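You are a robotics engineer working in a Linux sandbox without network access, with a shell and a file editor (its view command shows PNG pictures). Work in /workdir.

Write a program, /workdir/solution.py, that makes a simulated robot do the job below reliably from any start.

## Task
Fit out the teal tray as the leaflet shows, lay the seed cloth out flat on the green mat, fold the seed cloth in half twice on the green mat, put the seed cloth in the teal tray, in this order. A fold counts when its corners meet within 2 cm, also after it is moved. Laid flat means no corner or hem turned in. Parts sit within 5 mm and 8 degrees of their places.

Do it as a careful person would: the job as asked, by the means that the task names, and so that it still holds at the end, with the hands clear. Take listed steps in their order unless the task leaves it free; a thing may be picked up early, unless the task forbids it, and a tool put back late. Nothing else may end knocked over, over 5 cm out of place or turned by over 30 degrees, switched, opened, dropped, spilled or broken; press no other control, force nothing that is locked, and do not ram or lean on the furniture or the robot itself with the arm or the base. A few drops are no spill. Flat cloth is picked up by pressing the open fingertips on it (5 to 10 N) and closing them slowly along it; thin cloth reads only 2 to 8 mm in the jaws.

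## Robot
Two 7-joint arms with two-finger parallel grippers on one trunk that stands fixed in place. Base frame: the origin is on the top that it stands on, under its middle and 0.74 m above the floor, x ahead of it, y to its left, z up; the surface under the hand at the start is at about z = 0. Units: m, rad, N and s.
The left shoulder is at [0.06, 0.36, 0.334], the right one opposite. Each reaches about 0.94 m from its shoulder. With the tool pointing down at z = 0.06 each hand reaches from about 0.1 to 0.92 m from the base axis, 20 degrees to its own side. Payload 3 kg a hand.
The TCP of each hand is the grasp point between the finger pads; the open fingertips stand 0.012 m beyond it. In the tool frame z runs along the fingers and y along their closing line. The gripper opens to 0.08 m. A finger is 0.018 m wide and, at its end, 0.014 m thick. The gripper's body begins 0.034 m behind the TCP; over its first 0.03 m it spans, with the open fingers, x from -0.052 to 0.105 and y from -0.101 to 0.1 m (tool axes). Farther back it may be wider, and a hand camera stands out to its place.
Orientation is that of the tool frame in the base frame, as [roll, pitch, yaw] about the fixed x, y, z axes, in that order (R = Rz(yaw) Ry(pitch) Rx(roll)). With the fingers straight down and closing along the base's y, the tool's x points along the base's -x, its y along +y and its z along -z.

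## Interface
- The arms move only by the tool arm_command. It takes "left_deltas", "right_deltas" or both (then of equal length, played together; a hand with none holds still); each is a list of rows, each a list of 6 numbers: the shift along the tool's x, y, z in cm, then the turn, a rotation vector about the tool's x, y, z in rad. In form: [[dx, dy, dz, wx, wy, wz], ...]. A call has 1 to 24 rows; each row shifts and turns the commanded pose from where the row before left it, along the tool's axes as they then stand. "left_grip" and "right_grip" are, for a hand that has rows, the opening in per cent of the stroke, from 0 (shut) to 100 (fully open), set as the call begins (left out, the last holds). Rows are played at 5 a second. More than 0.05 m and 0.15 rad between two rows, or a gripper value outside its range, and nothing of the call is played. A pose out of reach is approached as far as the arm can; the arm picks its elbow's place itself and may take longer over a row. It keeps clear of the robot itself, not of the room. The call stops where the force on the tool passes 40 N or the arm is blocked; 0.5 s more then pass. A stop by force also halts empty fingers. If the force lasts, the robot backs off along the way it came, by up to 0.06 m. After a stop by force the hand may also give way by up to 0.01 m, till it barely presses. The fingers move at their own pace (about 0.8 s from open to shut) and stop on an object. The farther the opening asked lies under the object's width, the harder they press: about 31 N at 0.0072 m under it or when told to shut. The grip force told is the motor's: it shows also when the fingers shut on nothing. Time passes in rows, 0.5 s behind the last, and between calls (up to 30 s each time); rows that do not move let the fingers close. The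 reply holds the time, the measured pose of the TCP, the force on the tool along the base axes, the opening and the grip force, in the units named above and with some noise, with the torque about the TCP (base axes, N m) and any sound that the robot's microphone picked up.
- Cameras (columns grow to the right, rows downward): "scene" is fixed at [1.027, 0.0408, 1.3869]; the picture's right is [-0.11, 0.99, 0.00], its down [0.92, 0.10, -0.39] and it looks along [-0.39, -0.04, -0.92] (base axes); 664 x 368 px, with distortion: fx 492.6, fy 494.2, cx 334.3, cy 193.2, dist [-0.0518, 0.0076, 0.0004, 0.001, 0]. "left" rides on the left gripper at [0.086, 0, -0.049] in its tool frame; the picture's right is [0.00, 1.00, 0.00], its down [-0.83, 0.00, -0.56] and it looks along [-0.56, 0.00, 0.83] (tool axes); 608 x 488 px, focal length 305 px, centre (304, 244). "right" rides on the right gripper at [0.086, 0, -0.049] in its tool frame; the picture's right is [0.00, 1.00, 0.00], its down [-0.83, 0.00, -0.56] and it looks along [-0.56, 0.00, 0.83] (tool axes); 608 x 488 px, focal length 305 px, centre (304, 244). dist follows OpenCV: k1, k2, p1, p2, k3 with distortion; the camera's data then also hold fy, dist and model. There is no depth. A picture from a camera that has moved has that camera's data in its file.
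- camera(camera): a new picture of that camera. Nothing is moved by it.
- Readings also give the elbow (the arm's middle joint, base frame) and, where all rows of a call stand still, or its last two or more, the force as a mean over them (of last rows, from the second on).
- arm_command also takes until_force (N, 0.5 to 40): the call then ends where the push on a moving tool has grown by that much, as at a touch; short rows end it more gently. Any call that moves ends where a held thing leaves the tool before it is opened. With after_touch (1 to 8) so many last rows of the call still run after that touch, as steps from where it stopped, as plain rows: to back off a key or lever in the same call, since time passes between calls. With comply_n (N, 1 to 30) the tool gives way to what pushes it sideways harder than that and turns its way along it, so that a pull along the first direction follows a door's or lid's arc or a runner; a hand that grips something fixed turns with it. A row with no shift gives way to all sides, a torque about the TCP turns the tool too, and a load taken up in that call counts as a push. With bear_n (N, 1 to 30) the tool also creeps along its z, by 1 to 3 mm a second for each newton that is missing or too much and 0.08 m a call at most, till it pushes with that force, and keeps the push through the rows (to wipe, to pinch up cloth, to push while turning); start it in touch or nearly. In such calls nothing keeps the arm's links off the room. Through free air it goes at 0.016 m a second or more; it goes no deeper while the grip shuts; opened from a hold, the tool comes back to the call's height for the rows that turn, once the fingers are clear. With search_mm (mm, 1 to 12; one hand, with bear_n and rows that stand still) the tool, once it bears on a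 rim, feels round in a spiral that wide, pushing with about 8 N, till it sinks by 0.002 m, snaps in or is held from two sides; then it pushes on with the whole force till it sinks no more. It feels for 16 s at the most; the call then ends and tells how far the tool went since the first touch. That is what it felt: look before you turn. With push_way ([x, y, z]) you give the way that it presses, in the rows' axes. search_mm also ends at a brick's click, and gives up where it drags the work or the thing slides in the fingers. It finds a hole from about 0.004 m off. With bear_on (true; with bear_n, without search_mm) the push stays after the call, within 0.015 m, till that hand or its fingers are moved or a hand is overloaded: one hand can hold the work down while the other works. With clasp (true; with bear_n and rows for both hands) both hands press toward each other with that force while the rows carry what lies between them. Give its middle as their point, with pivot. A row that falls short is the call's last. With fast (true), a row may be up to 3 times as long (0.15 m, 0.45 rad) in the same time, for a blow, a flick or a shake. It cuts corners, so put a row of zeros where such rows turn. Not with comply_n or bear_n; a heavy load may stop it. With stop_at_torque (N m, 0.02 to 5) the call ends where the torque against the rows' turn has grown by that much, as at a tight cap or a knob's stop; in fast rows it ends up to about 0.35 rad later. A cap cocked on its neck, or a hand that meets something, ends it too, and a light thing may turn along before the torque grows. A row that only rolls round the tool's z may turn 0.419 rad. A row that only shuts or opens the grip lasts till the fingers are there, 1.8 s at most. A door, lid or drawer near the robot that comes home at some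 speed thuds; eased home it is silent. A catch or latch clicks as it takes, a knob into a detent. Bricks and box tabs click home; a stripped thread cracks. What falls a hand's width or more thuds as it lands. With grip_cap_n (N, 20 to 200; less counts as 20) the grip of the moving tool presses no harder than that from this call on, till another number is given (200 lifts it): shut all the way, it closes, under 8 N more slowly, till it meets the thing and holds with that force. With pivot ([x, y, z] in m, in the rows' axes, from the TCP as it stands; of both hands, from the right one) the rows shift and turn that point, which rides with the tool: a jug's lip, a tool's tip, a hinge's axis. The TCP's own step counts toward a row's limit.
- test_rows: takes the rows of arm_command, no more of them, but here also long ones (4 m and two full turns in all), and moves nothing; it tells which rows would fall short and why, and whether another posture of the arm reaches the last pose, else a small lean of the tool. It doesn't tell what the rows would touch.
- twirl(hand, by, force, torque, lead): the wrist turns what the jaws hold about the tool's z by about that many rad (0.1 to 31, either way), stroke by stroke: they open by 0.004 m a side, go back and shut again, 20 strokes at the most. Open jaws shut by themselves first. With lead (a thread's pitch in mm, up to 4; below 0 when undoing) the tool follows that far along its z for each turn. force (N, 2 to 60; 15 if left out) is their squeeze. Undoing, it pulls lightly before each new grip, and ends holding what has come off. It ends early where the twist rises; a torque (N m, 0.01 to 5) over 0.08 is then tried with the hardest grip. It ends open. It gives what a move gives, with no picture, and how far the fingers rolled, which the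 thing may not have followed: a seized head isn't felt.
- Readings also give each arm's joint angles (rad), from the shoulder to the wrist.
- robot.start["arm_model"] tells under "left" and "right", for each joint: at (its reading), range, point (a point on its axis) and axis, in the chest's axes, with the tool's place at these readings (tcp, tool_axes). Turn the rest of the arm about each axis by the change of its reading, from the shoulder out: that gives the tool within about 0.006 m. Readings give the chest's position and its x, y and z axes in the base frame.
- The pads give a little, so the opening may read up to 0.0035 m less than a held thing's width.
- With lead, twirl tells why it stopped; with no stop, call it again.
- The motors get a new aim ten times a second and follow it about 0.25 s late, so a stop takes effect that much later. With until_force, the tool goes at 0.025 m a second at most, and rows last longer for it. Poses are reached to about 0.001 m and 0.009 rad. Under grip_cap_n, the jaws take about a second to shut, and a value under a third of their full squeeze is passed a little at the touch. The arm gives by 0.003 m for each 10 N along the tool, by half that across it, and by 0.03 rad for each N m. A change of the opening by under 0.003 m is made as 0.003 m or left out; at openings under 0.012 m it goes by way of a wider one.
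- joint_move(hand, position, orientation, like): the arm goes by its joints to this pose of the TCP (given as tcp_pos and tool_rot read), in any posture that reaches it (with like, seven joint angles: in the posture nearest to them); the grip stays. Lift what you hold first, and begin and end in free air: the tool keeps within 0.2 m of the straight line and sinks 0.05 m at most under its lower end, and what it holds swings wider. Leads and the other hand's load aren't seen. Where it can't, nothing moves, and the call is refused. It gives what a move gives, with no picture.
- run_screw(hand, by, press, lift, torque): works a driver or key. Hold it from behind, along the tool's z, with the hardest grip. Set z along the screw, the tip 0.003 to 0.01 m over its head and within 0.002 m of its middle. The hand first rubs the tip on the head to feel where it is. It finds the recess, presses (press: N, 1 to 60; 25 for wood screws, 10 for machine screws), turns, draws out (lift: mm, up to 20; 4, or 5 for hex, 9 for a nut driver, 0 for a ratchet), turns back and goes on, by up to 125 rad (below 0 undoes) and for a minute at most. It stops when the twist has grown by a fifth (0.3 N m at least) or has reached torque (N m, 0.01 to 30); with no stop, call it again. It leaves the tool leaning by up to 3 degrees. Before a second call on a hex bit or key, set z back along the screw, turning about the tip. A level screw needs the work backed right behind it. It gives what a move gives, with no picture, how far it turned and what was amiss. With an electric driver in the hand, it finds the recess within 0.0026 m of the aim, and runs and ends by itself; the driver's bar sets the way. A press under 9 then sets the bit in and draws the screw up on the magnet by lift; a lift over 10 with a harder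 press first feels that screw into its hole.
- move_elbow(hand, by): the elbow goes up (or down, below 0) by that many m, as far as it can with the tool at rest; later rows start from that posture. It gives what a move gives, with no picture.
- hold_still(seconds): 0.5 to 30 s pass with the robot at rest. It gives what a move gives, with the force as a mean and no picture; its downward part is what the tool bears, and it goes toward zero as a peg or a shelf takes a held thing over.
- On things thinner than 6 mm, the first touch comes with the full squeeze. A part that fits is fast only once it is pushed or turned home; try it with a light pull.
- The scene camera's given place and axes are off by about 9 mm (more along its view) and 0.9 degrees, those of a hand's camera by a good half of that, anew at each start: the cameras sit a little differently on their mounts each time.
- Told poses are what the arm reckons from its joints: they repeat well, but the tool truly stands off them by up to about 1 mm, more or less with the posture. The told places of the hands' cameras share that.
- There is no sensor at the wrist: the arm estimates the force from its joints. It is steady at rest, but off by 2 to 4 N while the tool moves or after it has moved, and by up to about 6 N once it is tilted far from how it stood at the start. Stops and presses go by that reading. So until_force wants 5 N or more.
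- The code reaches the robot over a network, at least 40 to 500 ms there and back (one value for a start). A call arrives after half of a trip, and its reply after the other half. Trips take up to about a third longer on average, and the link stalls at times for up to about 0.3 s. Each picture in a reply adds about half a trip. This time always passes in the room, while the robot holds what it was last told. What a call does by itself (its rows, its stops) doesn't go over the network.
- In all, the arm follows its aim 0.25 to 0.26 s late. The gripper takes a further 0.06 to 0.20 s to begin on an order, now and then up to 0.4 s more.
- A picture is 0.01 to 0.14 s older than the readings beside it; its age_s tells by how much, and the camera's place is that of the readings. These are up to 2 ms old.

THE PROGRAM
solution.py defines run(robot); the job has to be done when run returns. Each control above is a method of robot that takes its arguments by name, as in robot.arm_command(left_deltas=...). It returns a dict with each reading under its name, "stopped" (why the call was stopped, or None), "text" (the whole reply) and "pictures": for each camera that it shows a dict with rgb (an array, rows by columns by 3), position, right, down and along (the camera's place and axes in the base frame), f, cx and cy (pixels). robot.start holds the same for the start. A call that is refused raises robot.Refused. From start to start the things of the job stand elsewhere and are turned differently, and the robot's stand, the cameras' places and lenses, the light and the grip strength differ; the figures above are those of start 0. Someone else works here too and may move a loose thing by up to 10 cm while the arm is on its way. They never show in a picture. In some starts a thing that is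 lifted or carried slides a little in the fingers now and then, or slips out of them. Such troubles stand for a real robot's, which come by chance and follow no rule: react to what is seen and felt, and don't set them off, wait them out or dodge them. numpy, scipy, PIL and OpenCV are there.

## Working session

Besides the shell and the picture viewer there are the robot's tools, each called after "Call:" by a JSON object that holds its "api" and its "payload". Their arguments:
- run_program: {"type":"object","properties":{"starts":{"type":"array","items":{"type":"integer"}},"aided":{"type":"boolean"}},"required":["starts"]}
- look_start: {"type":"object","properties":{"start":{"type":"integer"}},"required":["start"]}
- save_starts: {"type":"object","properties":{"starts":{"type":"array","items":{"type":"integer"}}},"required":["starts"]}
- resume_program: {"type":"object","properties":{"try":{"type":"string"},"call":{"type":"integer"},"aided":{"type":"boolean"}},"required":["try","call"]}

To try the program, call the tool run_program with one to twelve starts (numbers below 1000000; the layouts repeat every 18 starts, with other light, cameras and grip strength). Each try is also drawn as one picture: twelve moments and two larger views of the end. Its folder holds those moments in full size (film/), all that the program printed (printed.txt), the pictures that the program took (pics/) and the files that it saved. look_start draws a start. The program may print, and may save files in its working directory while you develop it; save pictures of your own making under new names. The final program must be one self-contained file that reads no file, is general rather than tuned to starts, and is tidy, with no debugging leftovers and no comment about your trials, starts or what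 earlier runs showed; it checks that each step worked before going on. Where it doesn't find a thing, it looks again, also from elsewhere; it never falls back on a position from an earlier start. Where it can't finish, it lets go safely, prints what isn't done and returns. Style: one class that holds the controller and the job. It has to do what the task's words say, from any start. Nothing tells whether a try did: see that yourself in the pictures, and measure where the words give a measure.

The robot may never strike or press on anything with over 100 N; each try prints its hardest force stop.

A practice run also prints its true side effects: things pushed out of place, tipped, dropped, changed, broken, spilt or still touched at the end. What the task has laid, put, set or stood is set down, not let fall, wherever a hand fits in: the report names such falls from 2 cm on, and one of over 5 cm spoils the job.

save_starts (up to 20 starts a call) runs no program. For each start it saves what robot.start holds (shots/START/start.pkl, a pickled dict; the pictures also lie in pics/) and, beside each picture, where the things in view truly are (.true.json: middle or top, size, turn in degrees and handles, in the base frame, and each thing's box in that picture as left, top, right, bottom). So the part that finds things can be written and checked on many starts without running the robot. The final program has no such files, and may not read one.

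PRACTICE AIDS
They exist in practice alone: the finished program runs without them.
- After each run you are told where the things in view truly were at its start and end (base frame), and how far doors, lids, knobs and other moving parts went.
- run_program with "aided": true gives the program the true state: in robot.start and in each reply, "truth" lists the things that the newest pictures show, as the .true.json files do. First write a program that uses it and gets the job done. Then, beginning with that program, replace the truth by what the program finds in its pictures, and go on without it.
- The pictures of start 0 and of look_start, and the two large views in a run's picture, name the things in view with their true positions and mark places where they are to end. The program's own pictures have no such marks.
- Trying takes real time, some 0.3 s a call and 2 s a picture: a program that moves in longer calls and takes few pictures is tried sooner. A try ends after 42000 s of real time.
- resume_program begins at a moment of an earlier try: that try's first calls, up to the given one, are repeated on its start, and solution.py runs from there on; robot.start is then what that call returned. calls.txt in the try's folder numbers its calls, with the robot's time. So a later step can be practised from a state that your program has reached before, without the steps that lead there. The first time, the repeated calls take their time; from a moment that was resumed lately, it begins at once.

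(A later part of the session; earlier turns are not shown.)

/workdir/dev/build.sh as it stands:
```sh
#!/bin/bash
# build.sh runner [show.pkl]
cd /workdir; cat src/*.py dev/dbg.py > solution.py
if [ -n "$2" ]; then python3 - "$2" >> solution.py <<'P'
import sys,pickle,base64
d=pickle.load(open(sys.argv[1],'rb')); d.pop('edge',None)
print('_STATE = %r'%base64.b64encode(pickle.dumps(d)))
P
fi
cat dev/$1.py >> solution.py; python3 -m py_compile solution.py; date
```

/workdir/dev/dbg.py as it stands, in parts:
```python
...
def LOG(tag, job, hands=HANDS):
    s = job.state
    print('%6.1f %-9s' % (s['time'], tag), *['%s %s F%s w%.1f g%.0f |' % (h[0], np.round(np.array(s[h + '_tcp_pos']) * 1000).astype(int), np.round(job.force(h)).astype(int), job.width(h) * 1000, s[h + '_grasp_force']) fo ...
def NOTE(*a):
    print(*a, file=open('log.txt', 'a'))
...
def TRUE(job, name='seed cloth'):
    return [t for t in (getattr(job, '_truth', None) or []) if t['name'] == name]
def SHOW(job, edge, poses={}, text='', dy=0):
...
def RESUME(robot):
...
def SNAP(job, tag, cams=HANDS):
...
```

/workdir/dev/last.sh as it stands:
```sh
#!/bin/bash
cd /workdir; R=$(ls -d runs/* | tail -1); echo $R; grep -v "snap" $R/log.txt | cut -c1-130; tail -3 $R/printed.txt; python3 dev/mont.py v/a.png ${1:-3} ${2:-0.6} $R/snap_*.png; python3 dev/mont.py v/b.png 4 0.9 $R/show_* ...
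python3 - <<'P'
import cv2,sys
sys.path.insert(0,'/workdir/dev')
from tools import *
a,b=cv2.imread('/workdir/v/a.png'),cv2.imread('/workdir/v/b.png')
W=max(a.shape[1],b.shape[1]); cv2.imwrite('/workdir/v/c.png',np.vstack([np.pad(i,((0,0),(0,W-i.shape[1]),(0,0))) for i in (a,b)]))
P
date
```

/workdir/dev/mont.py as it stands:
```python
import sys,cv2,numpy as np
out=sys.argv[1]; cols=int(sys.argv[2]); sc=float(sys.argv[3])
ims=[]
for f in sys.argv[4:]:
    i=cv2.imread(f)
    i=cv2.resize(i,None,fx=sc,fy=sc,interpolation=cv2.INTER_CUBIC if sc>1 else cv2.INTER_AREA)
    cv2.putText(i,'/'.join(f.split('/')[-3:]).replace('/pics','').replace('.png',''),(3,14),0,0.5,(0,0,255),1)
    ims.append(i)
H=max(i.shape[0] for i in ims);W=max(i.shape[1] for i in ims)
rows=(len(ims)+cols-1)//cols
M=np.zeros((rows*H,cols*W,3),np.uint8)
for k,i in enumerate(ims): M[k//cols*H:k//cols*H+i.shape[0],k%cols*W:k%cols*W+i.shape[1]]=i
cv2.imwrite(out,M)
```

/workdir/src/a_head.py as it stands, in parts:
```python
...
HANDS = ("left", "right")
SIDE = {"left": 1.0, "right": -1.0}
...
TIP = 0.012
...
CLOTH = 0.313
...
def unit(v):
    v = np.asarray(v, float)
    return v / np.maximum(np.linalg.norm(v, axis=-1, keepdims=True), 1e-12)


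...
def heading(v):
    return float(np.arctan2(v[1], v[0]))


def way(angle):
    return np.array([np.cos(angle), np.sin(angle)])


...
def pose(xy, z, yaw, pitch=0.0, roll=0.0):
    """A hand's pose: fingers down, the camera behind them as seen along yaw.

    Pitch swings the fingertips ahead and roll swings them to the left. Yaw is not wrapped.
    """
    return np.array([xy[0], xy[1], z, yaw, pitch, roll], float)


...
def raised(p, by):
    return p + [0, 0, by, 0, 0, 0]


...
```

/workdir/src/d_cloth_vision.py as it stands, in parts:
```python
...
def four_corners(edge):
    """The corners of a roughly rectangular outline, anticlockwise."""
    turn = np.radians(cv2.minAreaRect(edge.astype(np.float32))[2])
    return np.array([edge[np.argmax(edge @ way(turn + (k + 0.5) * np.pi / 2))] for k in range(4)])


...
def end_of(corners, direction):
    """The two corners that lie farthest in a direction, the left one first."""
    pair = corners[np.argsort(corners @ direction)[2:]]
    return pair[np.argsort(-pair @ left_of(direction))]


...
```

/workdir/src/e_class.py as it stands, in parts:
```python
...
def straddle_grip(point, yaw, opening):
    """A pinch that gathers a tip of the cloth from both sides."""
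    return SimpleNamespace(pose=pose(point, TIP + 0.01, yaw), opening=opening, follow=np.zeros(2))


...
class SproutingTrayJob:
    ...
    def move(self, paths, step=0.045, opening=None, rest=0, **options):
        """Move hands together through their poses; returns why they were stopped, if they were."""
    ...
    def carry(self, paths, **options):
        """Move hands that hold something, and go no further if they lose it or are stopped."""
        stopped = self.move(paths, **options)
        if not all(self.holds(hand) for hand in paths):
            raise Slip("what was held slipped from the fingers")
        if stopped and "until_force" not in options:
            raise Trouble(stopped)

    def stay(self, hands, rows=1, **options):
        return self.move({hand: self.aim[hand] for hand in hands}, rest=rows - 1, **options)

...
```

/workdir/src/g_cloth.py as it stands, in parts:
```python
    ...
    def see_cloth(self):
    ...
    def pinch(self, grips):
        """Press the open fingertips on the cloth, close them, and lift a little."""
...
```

View /workdir/v/a.png

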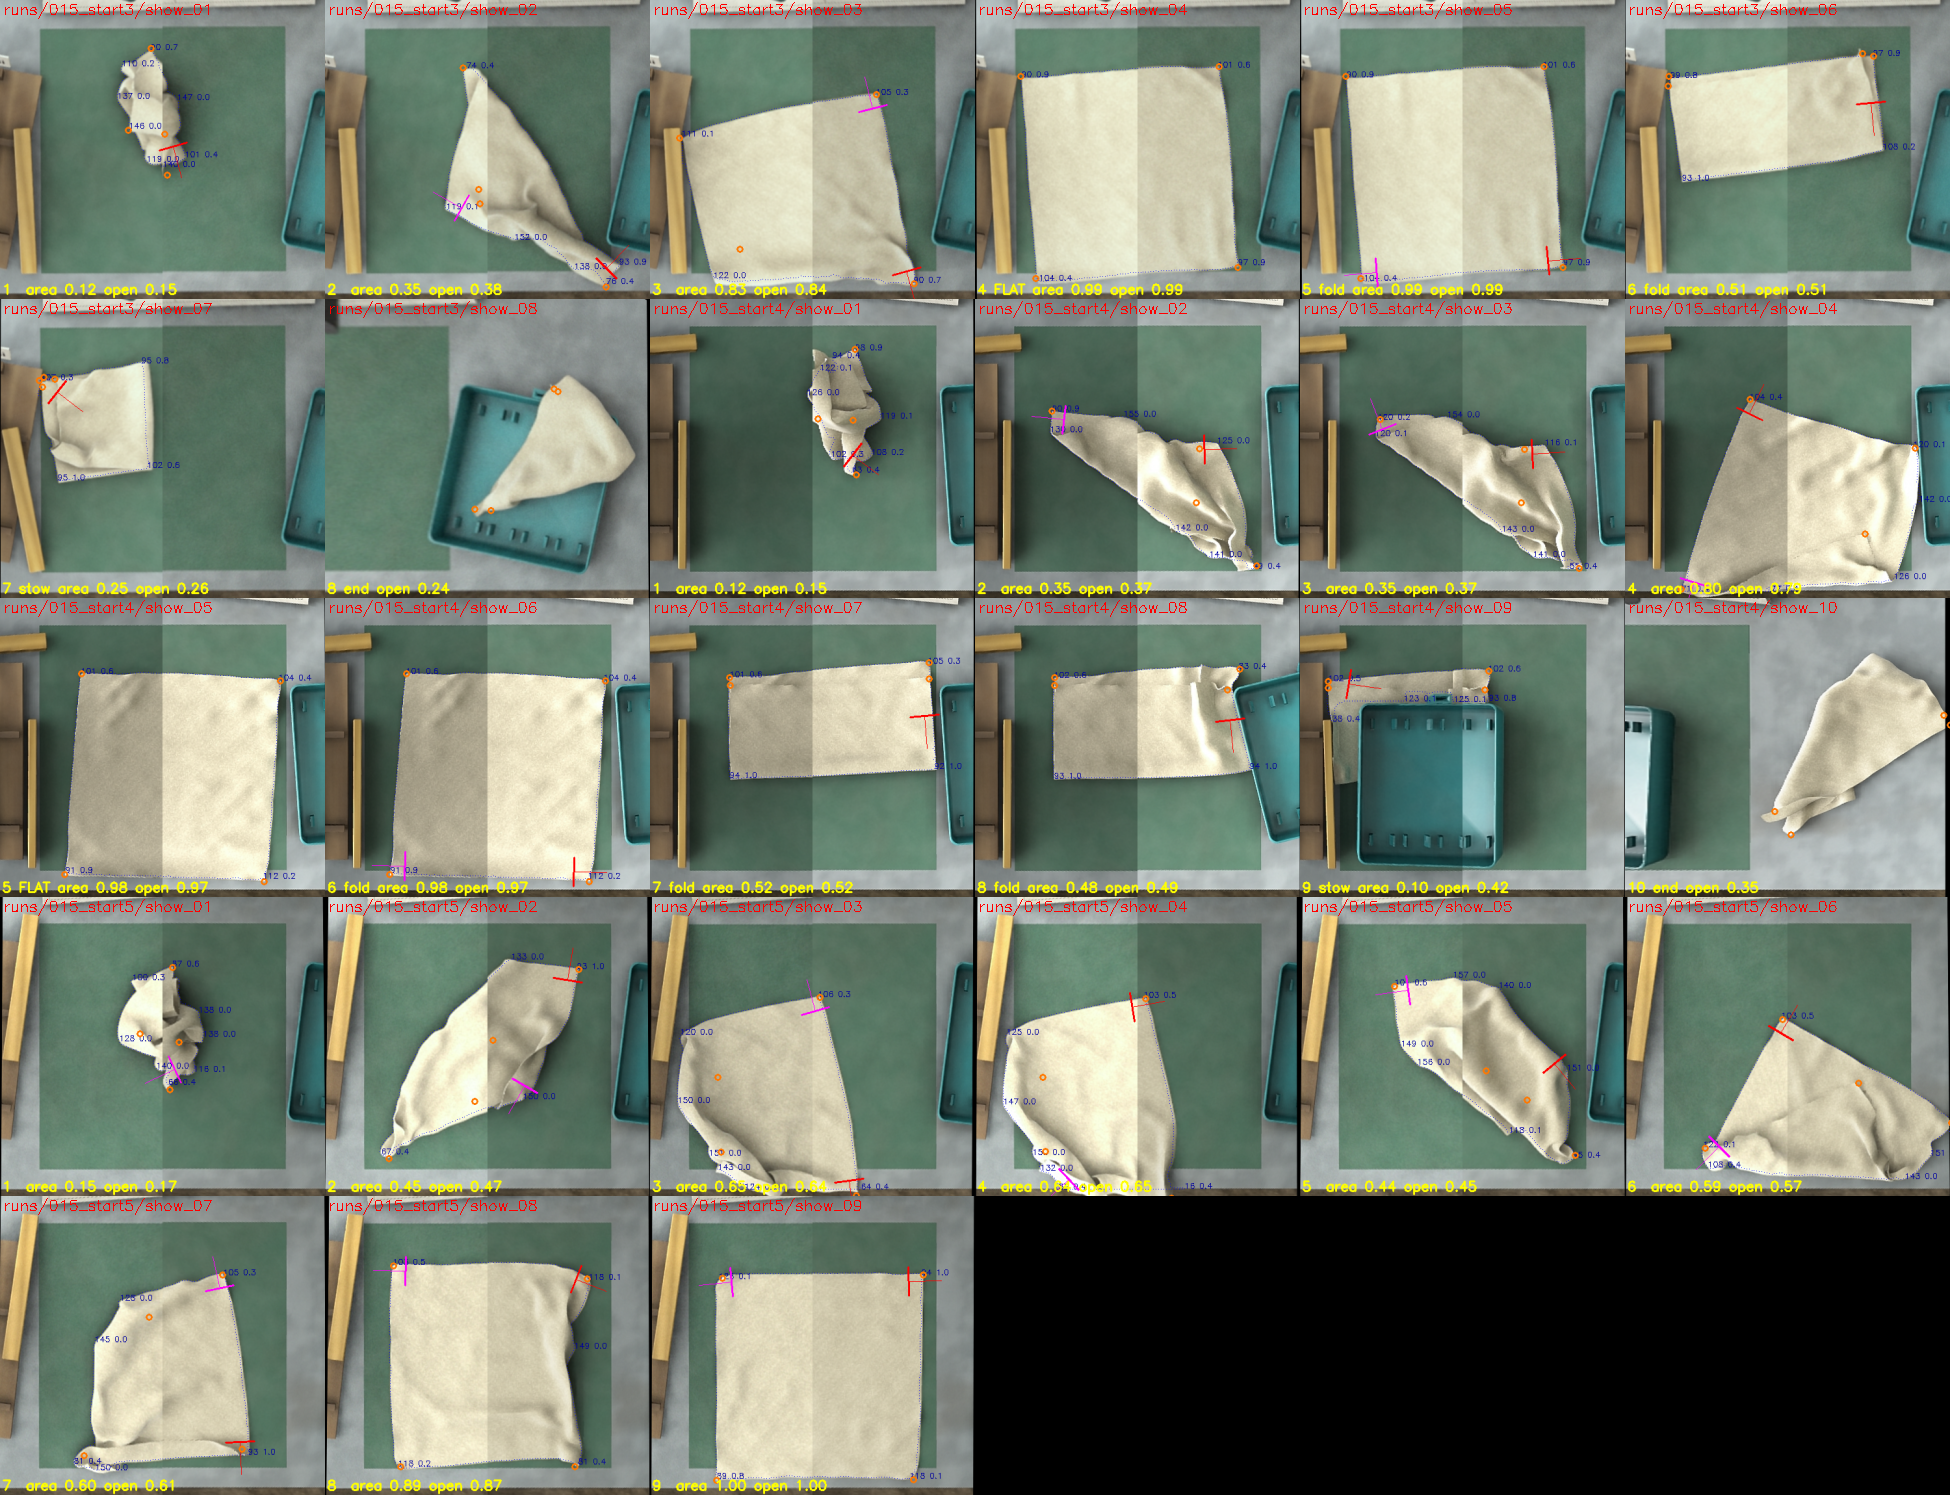

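View /workdir/v/b.png

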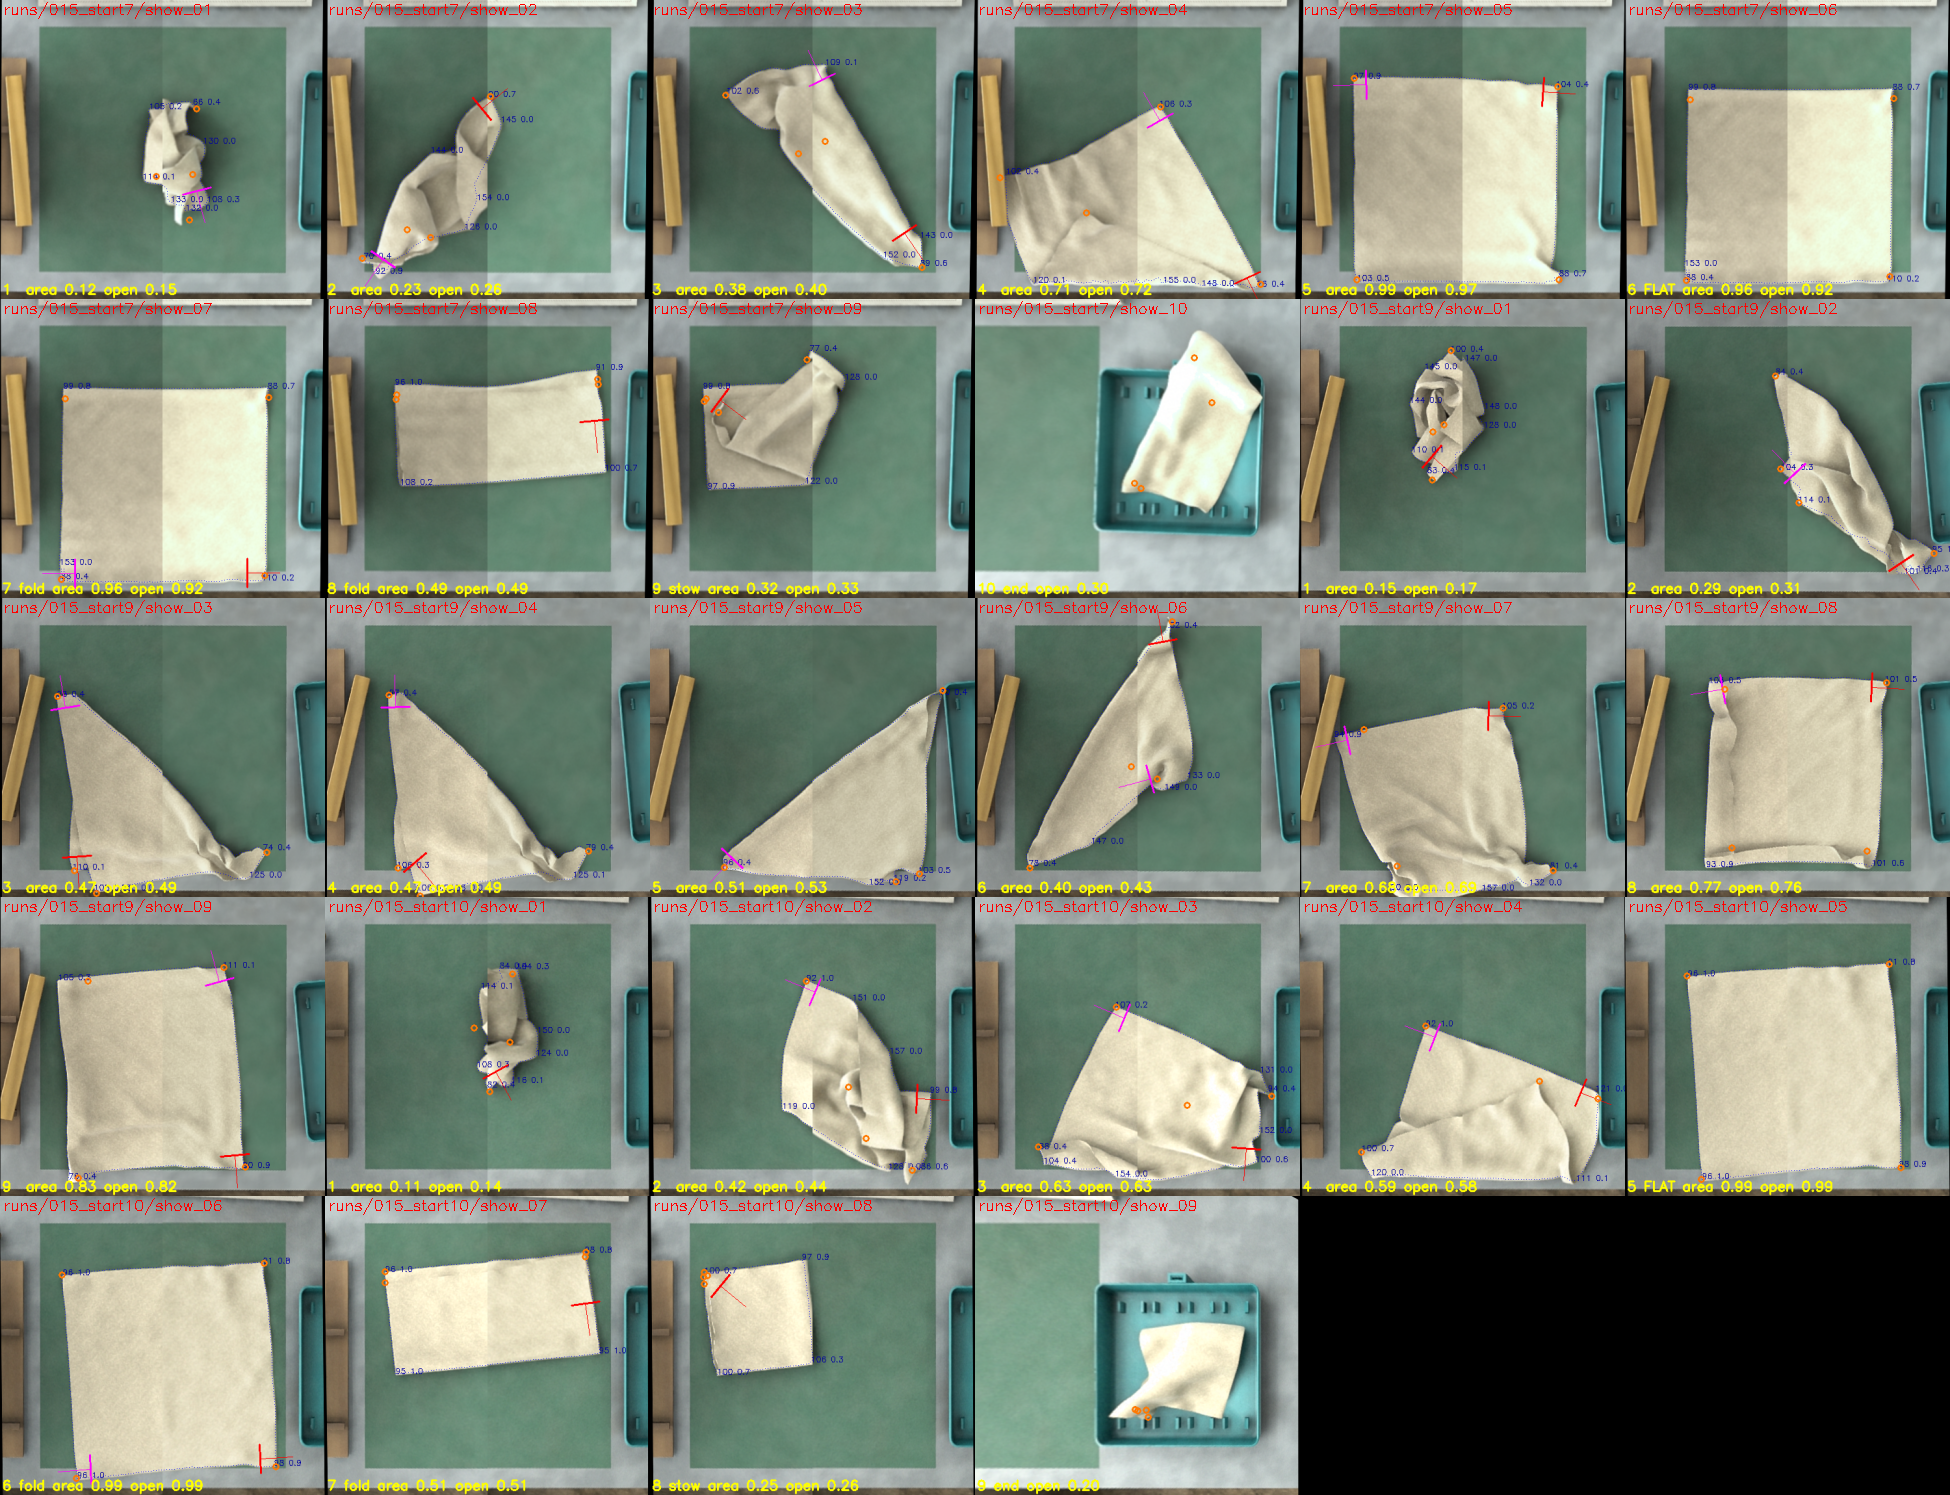

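```bash
cd /workdir && for s in 10 3 7; do echo == $s; awk '/FLAT/{f=1} f' runs/015_start$s/log.txt | cut -c1-135; grep -B2 FLAT runs/015_start$s/log.txt | head -2; done; python3 dev/mont.py v/a.png 3 0.7 runs/015_start10/snap_*.png
```

```text
== 10
show 5 FLAT area 0.99 open 0.99
   shape [311. 309. 313. 305.] blunt 102 dent 5 bulge 6
   corners [[383, 211, 3], [401, -100, 1], [714, -78, 8], [696, 229, 1]] 0.99 0.01
show 6 fold area 0.99 open 0.99
 139.6 pressed   l [685 206  14] F[ 0 -1  2] w43.8 g0 | r [701 -56  14] F[-1 -1  6] w44.2 g0 |  rt705
 141.8 pinch     l [663 204  14] F[ 0 -2  8] w2.4 g28 | r [679 -57  14] F[ 1 -2  8] w2.0 g28 |  rt719
 143.7 lifted    l [663 203  22] F[-1 -1  1] w2.4 g28 | r [678 -58  21] F[ 1 -2 -2] w2.0 g28 |  rt732
   snap 2 pinched [[383, 209, 3], [408, -102, 1], [679, -80, 22], [667, 226, 10]] 0.91 0.024
ends [[401.0, -99.0], [383.0, 209.0]] [[408.0, -102.0], [379.0, 204.0]]
   snap 3 look [[382, 208, 3], [408, -102, 1], [484, -93, 67], [473, 211, 55]] 0.55 0.069
 152.8 over      l [409 183  20] F[ 1 -1  2] w2.4 g28 | r [433 -78  18] F[ 1 -1  1] w2.0 g28 |  rt795
   snap 4 open [[369, 205, 4], [404, -103, 1], [422, -102, 8], [409, 205, 26]] 0.51 0.026
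 158.7 smoothed  l [363 179  23] F[-1 -1  6] w29.3 g0 | r [387 -80  23] F[ 5 -1  4] w29.9 g0 |  rt837
   shape [157. 308. 158. 314.] blunt 99 dent 2 bulge 3
   corners [[366, 206, 1], [396, -103, 1], [413, -103, 7], [373, 205, 13]] 0.51 0.016
show 7 fold area 0.51 open 0.51
 170.2 pressed   l [445 205  14] F[ 0 -2  3] w43.8 g0 | r [ 462 -324  298] F[1 0 0] w79.9 g0 |  rt871
 171.8 pinch     l [448 183  14] F[-1  3  7] w5.5 g28 | r [ 462 -324  298] F[1 0 0] w79.9 g0 |  rt882
 173.0 lifted    l [447 184  23] F[-1 -2  0] w5.5 g28 | r [ 462 -324  298] F[1 0 0] w79.9 g0 |  rt890
   snap 5 pinched [[379, 210, 4], [397, -102, 1], [414, -102, 7], [383, 205, 23]] 0.48 0.031
ends [[553.0, -87.0], [396.0, -103.0]] [[552.0, -90.0], [397.0, -105.0]]
   snap 6 look [[414, 31, 42], [397, -102, 1], [414, -102, 7], [407, 22, 61]] 0.27 0.071
 180.8 over      l [472 -70  23] F[-1  0  1] w5.5 g28 | r [ 462 -324  298] F[1 0 0] w79.9 g0 |  rt953
   snap 7 open [[403, -88, 37], [397, -109, 1], [414, -109, 6], [408, -108, 12]] 0.26 0.037
 186.3 smoothed  l [ 478 -115   25] F[-1  0  4] w29.7 g0 | r [ 462 -324  298] F[1 0 0] w79.9 g0 |  rt988
   shape [159. 151. 157. 146.] blunt 110 dent 1 bulge 5
   corners [[402, -107, 18], [397, -112, 1], [415, -112, 3], [404, -113, 3]] 0.26 0.029
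show 8 stow area 0.25 open 0.26
 198.4 pressed   l [418 -87  15] F[-2 -1  5] w75.0 g0 | r [ 462 -324  298] F[ 0 -2 -2] w79.9 g0 |  rt1028
 201.6 pinch     l [419 -88  15] F[ 0 -1  8] w6.8 g22 | r [ 462 -324  298] F[ 0 -2 -2] w79.9 g0 |  rt1053
 202.8 lifted    l [418 -87  23] F[ 0 -2  2] w6.6 g23 | r [ 462 -324  298] F[ 0 -2 -2] w79.9 g0 |  rt1063
   snap 8 pinched [[400, -102, 46], [401, -104, 28], [410, -97, 33], [406, -105, 37]] 0.2 0.046
   snap 9 hang [[446, 479, 299], [446, 473, 276], [439, 484, 282], [449, 481, 286]] 0.12 0.299
 216.6 stowed    l [594 326  33] F[-2  0  1] w6.4 g21 | r [ 462 -324  298] F[ 0 -1 -2] w79.9 g0 |  rt1204
   corners [[608, 301, 51], [620, 321, 15], [609, 318, 37], [610, 305, 41]] 0.2 0.051
show 9 end open 0.20
   shape [311. 309. 313. 305.] blunt 102 dent 5 bulge 6
   corners [[383, 211, 3], [401, -100, 1], [714, -78, 8], [696, 229, 1]] 0.99 0.01
== 3
show 4 FLAT area 0.99 open 0.99
   shape [306. 303. 312. 308.] blunt 110 dent 1 bulge 6
   corners [[692, 160, 1], [709, -151, 11], [398, -174, 7], [383, 131, 1]] 0.99 0.012
show 5 fold area 0.99 open 0.99
 101.3 pressed   l [682 138  14] F[1 2 4] w43.9 g0 | r [ 700 -126   13] F[-2  0  4] w43.9 g0 |  rt503
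 102.7 pinch     l [662 136  14] F[4 1 7] w2.6 g27 | r [ 679 -128   14] F[0 0 7] w1.8 g27 |  rt512
 103.8 lifted    l [660 136  21] F[ 1  1 -1] w2.6 g27 | r [ 677 -129   21] F[0 1 0] w1.8 g27 |  rt518
   snap 2 pinched [[659, 154, 9], [678, -152, 25], [401, -176, 7], [387, 131, 1]] 0.91 0.025
ends [[399.0, -173.0], [384.0, 130.0]] [[399.0, -174.0], [387.0, 131.0]]
   snap 3 look [[466, 131, 53], [482, -173, 69], [402, -176, 7], [387, 131, 1]] 0.54 0.069
 111.0 over      l [414 112  20] F[2 0 0] w2.3 g27 | r [ 425 -154   20] F[ 1 -1  0] w1.8 g27 |  rt565
   snap 4 open [[422, 131, 18], [413, -178, 10], [397, -176, 6], [383, 139, 2]] 0.51 0.02
 120.3 smoothed  l [368 110  23] F[2 3 5] w30.2 g0 | r [ 379 -157   22] F[2 1 3] w29.9 g0 |  rt622
   shape [144. 314. 159. 314.] blunt 113 dent 1 bulge 7
   corners [[363, 121, 21], [413, -178, 3], [398, -177, 4], [367, 138, 2]] 0.51 0.021
show 6 fold area 0.51 open 0.51
 131.2 pressed   l [439 134  14] F[-1  2  4] w43.7 g0 | r [ 459 -373  299] F[0 0 0] w80.1 g0 |  rt654
 132.6 pinch     l [441 112  14] F[-2  6  8] w2.9 g28 | r [ 459 -373  299] F[0 0 0] w80.1 g0 |  rt664
 133.6 lifted    l [441 113  23] F[ 0  0 -3] w2.9 g28 | r [ 459 -373  299] F[0 0 0] w80.1 g0 |  rt670
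   snap 5 pinched [[374, 123, 31], [415, -172, 3], [399, -171, 4], [392, 133, 12]] 0.48 0.035
ends [[558.0, -157.0], [400.0, -175.0]] [[554.0, -161.0], [397.0, -172.0]]
   snap 6 look [[403, -109, 72], [415, -172, 3], [399, -171, 4], [409, -101, 52]] 0.29 0.089
 140.3 over      l [ 473 -138   22] F[-1  3  1] w2.9 g28 | r [ 459 -373  299] F[1 0 0] w80.1 g0 |  rt719
   snap 7 open [[410, -183, 6], [416, -175, 3], [400, -174, 3], [410, -156, 13]] 0.26 0.04
 145.2 smoothed  l [ 477 -185   25] F[0 4 3] w29.9 g0 | r [ 459 -373  299] F[0 0 0] w80.1 g0 |  rt751
   shape [161. 157. 157. 140.] blunt 114 dent 2 bulge 8
   corners [[406, -184, 5], [416, -179, 3], [401, -177, 3], [404, -160, 14]] 0.26 0.033
show 7 stow area 0.25 open 0.26
 158.2 pressed   l [ 424 -157   20] F[-3  3  7] w74.1 g0 | r [ 459 -373  299] F[ 1 -1  0] w80.1 g0 |  rt791
 160.6 pinch     l [ 424 -158   20] F[ 2 -1  8] w2.6 g28 | r [ 459 -373  299] F[ 1 -1  0] w80.1 g0 |  rt814
 161.7 lifted    l [ 423 -158   28] F[ 1  2 -1] w2.6 g28 | r [ 459 -373  299] F[ 0 -1  0] w80.1 g0 |  rt823
   snap 8 pinched [[400, -170, 10], [413, -171, 3], [399, -170, 1], [423, -158, 26]] 0.25 0.034
   snap 9 hang [[483, 431, 258], [420, 363, 35], [424, 353, 34], [474, 457, 277]] 0.15 0.284
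 174.1 stowed    l [600 261  34] F[-1  2  1] w2.1 g28 | r [ 459 -373  299] F[ 1 -1  0] w80.1 g0 |  rt917
   corners [[604, 236, 6], [423, 364, 14], [419, 358, 18], [606, 261, 13]] 0.24 0.054
show 8 end open 0.24
   shape [306. 303. 312. 308.] blunt 110 dent 1 bulge 6
   corners [[692, 160, 1], [709, -151, 11], [398, -174, 7], [383, 131, 1]] 0.99 0.012
== 7
show 6 FLAT area 0.96 open 0.92
   shape [295. 314. 295. 309.] blunt 116 dent 5 bulge 6
   corners [[711, -252, 10], [433, -246, 1], [431, 67, 1], [705, 61, 18]] 0.92 0.018
show 7 fold area 0.96 open 0.92
 167.7 pressed   l [701  34  14] F[-2  2  6] w44.5 g1 | r [ 702 -231   14] F[0 0 5] w44.1 g1 |  rt890
 169.6 pinch     l [681  33  15] F[ 0 -1  7] w2.0 g34 | r [ 681 -229   13] F[0 1 9] w2.0 g34 |  rt902
 170.7 lifted    l [678  34  21] F[-1  0  0] w2.0 g34 | r [ 680 -230   20] F[0 2 0] w2.0 g34 |  rt908
   snap 4 pinched [[680, -248, 22], [435, -242, 1], [437, 72, 1], [678, 55, 33]] 0.83 0.033
ends [[417.0, -249.0], [417.0, 65.0]] [[419.0, -244.0], [418.0, 68.0]]
   snap 5 look [[500, -243, 68], [435, -242, 1], [437, 72, 1], [498, 62, 78]] 0.49 0.078
 178.0 over      l [444  45  19] F[ 1 -1  2] w2.0 g34 | r [ 446 -220   19] F[1 2 0] w2.0 g34 |  rt958
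   snap 6 open [[439, -238, 6], [432, -236, 1], [410, 73, 1], [427, 71, 25]] 0.48 0.025
 183.1 smoothed  l [399  44  23] F[0 2 6] w29.6 g0 | r [ 400 -220   22] F[2 1 4] w29.6 g0 |  rt991
   shape [156. 310. 154. 316.] blunt 112 dent 14 bulge 6
   corners [[434, -237, 7], [427, -236, 1], [403, 73, 1], [411, 74, 7]] 0.49 0.016
show 8 fold area 0.49 open 0.49
 193.5 pressed   l [466  69  14] F[-1  2  6] w44.1 g0 | r [ 460 -476  297] F[1 1 0] w79.6 g0 |  rt1019
 195.0 pinch     l [468  46  14] F[-1  1  5] w2.3 g34 | r [ 460 -476  297] F[1 1 0] w79.6 g0 |  rt1028
 196.0 lifted    l [467  47  22] F[-1  0 -2] w2.3 g34 | r [ 460 -476  297] F[1 1 0] w79.6 g0 |  rt1035
   snap 7 pinched [[434, -242, 8], [429, -241, 1], [407, 70, 1], [438, 62, 3]] 0.49 0.024
ends [[565.0, -231.0], [411.0, -239.0]] [[565.0, -228.0], [411.0, -249.0]]
   snap 8 look [[434, -242, 8], [429, -241, 1], [376, -15, 22], [463, -121, 57]] 0.36 0.069
 203.1 over      l [ 482 -209   21] F[-2  3  0] w2.3 g34 | r [ 460 -476  297] F[1 1 0] w79.6 g0 |  rt1084
   snap 9 open [[434, -245, 9], [429, -243, 1], [380, -74, 13], [447, -205, 35]] 0.33 0.038
 212.3 smoothed  l [ 488 -256   24] F[-2  2  5] w30.4 g0 | r [ 460 -476  297] F[1 1 0] w79.6 g0 |  rt1142
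   shape [180. 213. 154. 150.] blunt 156 dent 7 bulge 37
   corners [[437, -263, 9], [433, -260, 1], [373, -105, 10], [454, -241, 34]] 0.33 0.034
show 9 stow area 0.32 open 0.33
 224.3 pressed   l [ 436 -240   14] F[-1  2  5] w75.3 g0 | r [ 461 -476  298] F[1 1 0] w79.6 g0 |  rt1178
 230.4 pinch     l [ 436 -241   14] F[-1  2  8] w5.1 g9 | r [ 461 -476  298] F[1 1 0] w79.6 g0 |  rt1210
 231.4 lifted    l [ 435 -240   22] F[-1  1  0] w4.7 g8 | r [ 461 -476  298] F[1 1 0] w79.6 g0 |  rt1216
   snap 10 pinched [[430, -244, 37], [431, -246, 8], [368, -96, 14], [471, -231, 48]] 0.29 0.048
   snap 11 hang [[404, 351, 290], [407, 349, 261], [420, 293, 24], [374, 236, 45]] 0.15 0.29
 244.2 stowed    l [571 173  31] F[-1  3  1] w4.7 g8 | r [ 461 -476  298] F[ 1  1 -1] w79.6 g0 |  rt1305
   corners [[563, 149, 24], [571, 159, 5], [439, 268, 17], [370, 241, 3]] 0.3 0.06
show 10 end open 0.30
   shape [295. 314. 295. 309.] blunt 116 dent 5 bulge 6
   corners [[711, -252, 10], [433, -246, 1], [431, 67, 1], [705, 61, 18]] 0.92 0.018
```

View /workdir/v/a.png

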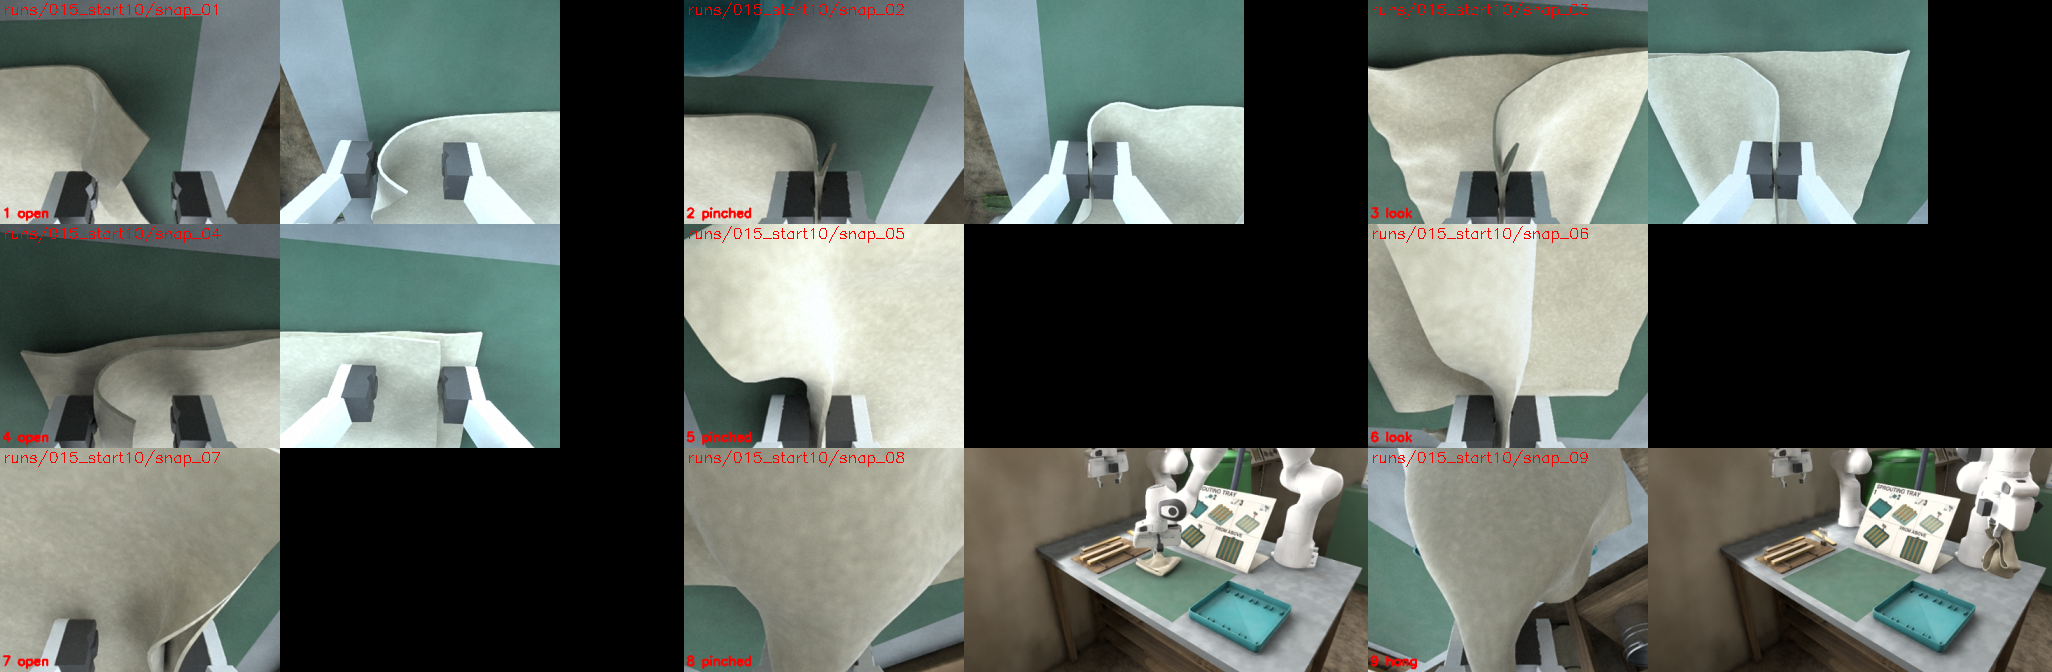

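```bash
cd /workdir && head -c 1200 dev/x2.py; echo; grep -n "camera" runs/015_start10/calls.txt | cut -c1-100; grep -n "camera" runs/015_start3/calls.txt | cut -c1-60 | sed -n 7,16p; grep -n "camera" runs/015_start4/calls.txt | cut -c1-60 | sed -n 7,20p
```

```text
def fold(job, points, yaws, d, length, depth, opening, snap, low):
    hands = list(points)
    P = lambda h, s, z: pose(points[h] + s * d, z, yaws[h])
    a = depth - opening / 2
    job.move({h: [P(h, a, 0.17), P(h, a, 0.025)] for h in hands}, opening=opening)
    job.move({h: P(h, a, 0.016) for h in hands}); job.stay(hands, 3, bear_n=8); LOG('pressed', job)
    job.stay(hands, 1, opening=0.0, bear_n=8); LOG('pinch', job)
    job.move({h: P(h, depth + 0.03, TIP + 0.03) for h in hands}, opening=0.0, step=0.02); LOG('lifted', job)
    if min(job.width(h) for h in hands) < 0.0005:
        job.move({h: P(h, a, 0.02) for h in hands}); job.let_go(hands); return False
    job.move({h: [P(h, length / 2, TIP + length / 2 - depth - 0.01), P(h, length - depth - 0.03, TIP + 0.03), P(h, length - depth + 0.002, TIP + low + 0.003)] for h in hands}, step=0.02); LOG('over', job)
    job.stay(hands, 1, opening=0.04); SNAP(job, 'open', snap)
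    job.move({h: [P(h, length - depth + 0.012, TIP + low), P(h, length + 0.012, TIP + low)] for h in hands}, step=0.01); SNAP(job, 'swept', snap)
    job.move({h: raised(job.aim[h], 0.1) for h in hands})
    SHOW(job, job.see_cloth())
    return True

def run(
2:2 1.9 s camera
3:3 2.3 s camera
5:5 6.2 s camera
6:6 6.5 s camera
8:8 9.6 s camera
9:9 10.0 s camera
11:11 13.3 s camera
12:12 13.8 s camera
24:24 38.5 s camera
25:25 38.9 s camera
39:39 68.8 s camera
40:40 69.3 s camera
54:54 99.9 s camera
55:55 100.4 s camera
67:67 123.8 s camera
68:68 124.2 s camera
73:73 132.5 s camera
74:74 132.9 s camera
80:80 144.0 s camera
81:81 144.4 s camera
83:83 148.8 s camera
84:84 149.2 s camera
85:85 149.7 s camera
86:86 150.1 s camera
89:89 154.5 s camera
90:90 154.8 s camera
95:95 162.8 s camera
96:96 163.2 s camera
102:102 173.2 s camera
104:104 177.6 s camera
105:105 178.1 s camera
108:108 182.4 s camera
113:113 191.8 s camera
114:114 192.2 s camera
120:120 203.1 s camera
121:121 203.5 s camera
124:124 211.4 s camera
125:125 211.9 s camera
130:130 222.2 s camera
11:11 11.0 s camera
12:12 11.2 s camera
24:24 35.3 s camera
25:25 35.4 s camera
39:39 62.8 s camera
40:40 62.9 s camera
52:52 86.6 s camera
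53:53 86.7 s camera
58:58 95.2 s camera
59:59 95.4 s camera
11:11 15.2 s camera
12:12 15.9 s camera
24:24 42.2 s camera
25:25 42.9 s camera
34:34 58.1 s camera
35:35 58.8 s camera
49:49 90.3 s camera
50:50 91.0 s camera
62:62 118.0 s camera
63:63 118.7 s camera
68:68 127.6 s camera
69:69 128.3 s camera
75:75 138.6 s camera
76:76 139.3 s camera
```

```bash
cd /workdir && cat > dev/x5.py <<'P'

def spread_of(job):
    c = np.array(TRUE(job)[0]['own_corners']); d = np.linalg.norm(c[:, None] - c, axis=-1)
    NOTE('   dist', np.round(d[np.triu_indices(4, 1)] * 1000).astype(int))

def halve(job, spots, yaws, ahead, end, final_yaws, opening, snaps):
    hands = list(spots)
    grips = {h: straddle_grip(spots[h], yaws[h], opening) for h in hands}
    if not job.pinch(grips): return False
    SNAP(job, 'pinched', snaps)
    L = CLOTH / 2 - opening / 2
    P = lambda h, s, z: pose(end[h] + s * ahead, TIP + z, final_yaws[h])
    job.carry({h: raised(job.aim[h], L + 0.015) for h in hands}, step=0.02, rest=2)
    job.carry({h: P(h, -L - 0.05, L + 0.03) for h in hands}, step=0.02, rest=4)
    SNAP(job, 'hang', [hands[0], 'scene'])
    job.carry({h: [P(h, -L - 0.035, L + 0.02), P(h, -0.04, 0.025), P(h, 0, 0.008)] for h in hands}, step=0.02)
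    LOG('laid', job)
    job.stay(hands, 1, opening=0.04); SNAP(job, 'open', snaps)
    job.move({h: raised(job.aim[h], 0.1) for h in hands})
    return True

def run(robot):
    job = RESUME(robot)
    edge = job.see_cloth(); SHOW(job, edge)
    c = four_corners(edge)
    l, r = end_of(c, way(np.pi / 2)).mean(0), end_of(c, way(-np.pi / 2)).mean(0)
    a = unit(l - r); half = np.linalg.norm(l - r) / 2 - 0.022
    spots = {h: (l + r) / 2 + SIDE[h] * half * a for h in HANDS}
    yaws = {h: heading(a) - np.pi / 2 - SIDE[h] * np.pi / 2 for h in HANDS}
    end = {h: job.mat[:2] + [0.07, SIDE[h] * half] for h in HANDS}
    if not halve(job, spots, yaws, way(0), end, {h: -SIDE[h] * np.pi / 2 for h in HANDS}, 0.04, HANDS): return
    edge = job.see_cloth(); SHOW(job, edge); spread_of(job)
    c = four_corners(edge)
    n, f = end_of(c, way(np.pi)).mean(0), end_of(c, way(0)).mean(0)
    yaw = heading(f - n) - np.pi
    ok = halve(job, {'left': (n + f) / 2}, {'left': yaw}, way(np.pi / 2), {'left': job.mat[:2] + [0, 0.08]}, {'left': -np.pi}, 0.04, ['left'])
    edge = job.see_cloth(); SHOW(job, edge); spread_of(job)
P
dev/build.sh x5 runs/015_start10/show_05.pkl
```

```text
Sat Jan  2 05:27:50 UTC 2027
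```

Call:
{"api": "resume_program", "payload": {"try": "015_start10", "call": 74, "aided": true}}

```text
start 10: the program ran to its end; ended at 152 s after 11 calls; force stops 0; side effects: none; picture: runs/016_start10/film.png
truly, at the start (base frame, m): teal tray middle [0.533, 0.38, 0.016], turned 90.0 degrees; bamboo lath middle [0.497, -0.38, 0.006], turned -90.0 degrees; bamboo lath middle [0.56, -0.287, 0.022], turned 90.0 degrees; bamboo lath middle [0.56, -0.233, 0.022], turned 90.0 degrees; bamboo lath middle [0.326, -0.303, 0.006], turned -13.0 degrees; white seed label middle [0.391, -0.23, 0.049], turned 90.0 degrees; seed cloth middle [0.478, 0.079, 0.027], its own corners [[0.579, 0.058, 0.011], [0.503, 0.089, 0.001], [0.398, 0.093, 0.001], [0.481, 0.034, 0.029]], 14% lying open; teal tray top [0.54, 0.38, 0.016], turned 90.0 degrees; parts board middle [0.53, -0.26, 0.014], turned 90.0 degrees
truly, at the end (base frame, m): teal tray middle [0.533, 0.38, 0.016], turned 90.0 degrees; bamboo lath middle [0.497, -0.38, 0.006], turned -90.0 degrees; bamboo lath middle [0.56, -0.287, 0.022], turned 90.0 degrees; bamboo lath middle [0.56, -0.233, 0.022], turned 90.0 degrees; bamboo lath middle [0.326, -0.303, 0.006], turned -13.0 degrees; white seed label middle [0.391, -0.23, 0.049], turned 90.0 degrees; seed cloth middle [0.548, 0.065, 0.002], its own corners [[0.382, 0.205, 0.003], [0.423, -0.106, 0.001], [0.696, -0.088, 0.008], [0.696, 0.227, 0.001]], 96% lying open; green mat top [0.51, 0.055, 0.0], turned 90.0 degrees; teal tray top [0.54, 0.38, 0.016], turned 90.0 degrees; parts board middle [0.53, -0.26, 0.014], turned 90.0 degrees; leaflet middle [0.183, 0.067, 0.133], turned 87.0 degrees
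```

```bash
cd /workdir && dev/last.sh 3 0.6; grep snap $(ls -d runs/* | tail -1)/log.txt
```

```text
runs/016_start10
   shape [314. 308. 314. 303.] blunt 103 dent 6 bulge 7
   corners [[383, 211, 3], [401, -100, 1], [714, -78, 8], [696, 229, 1]] 0.99 0.01
show 1  area 0.99 open 0.99
 141.6 pressed   l [540 195  15] F[-1 -1  2] w39.6 g0 | r [557 -65  14] F[ 0 -2  4] w39.8 g0 |  rt505
 147.8 pinch     l [540 194  14] F[-2  0  8] w0.0 g22 | r [557 -65  14] F[-1 -2  8] w3.1 g4 |  rt526
 148.9 lifted    l [539 194  22] F[ 0 -1  0] w0.0 g22 | r [556 -66  22] F[ 1  1 -1] w3.1 g3 |  rt530
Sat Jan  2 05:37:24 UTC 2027[ WARN:0@0.007] global loadsave.cpp:275 findDecoder imread_('runs/016_start10/snap_*.png'): can't open/read file: check file path/integrity
Traceback (most recent call last):
  File "/workdir/dev/mont.py", line 6, in <module>
    i=cv2.resize(i,None,fx=sc,fy=sc,interpolation=cv2.INTER_CUBIC if sc>1 else cv2.INTER_AREA)
cv2.error: OpenCV(4.12.0) /io/opencv/modules/imgproc/src/resize.cpp:4208: error: (-215:Assertion failed) !ssize.empty() in function 'resize'
```

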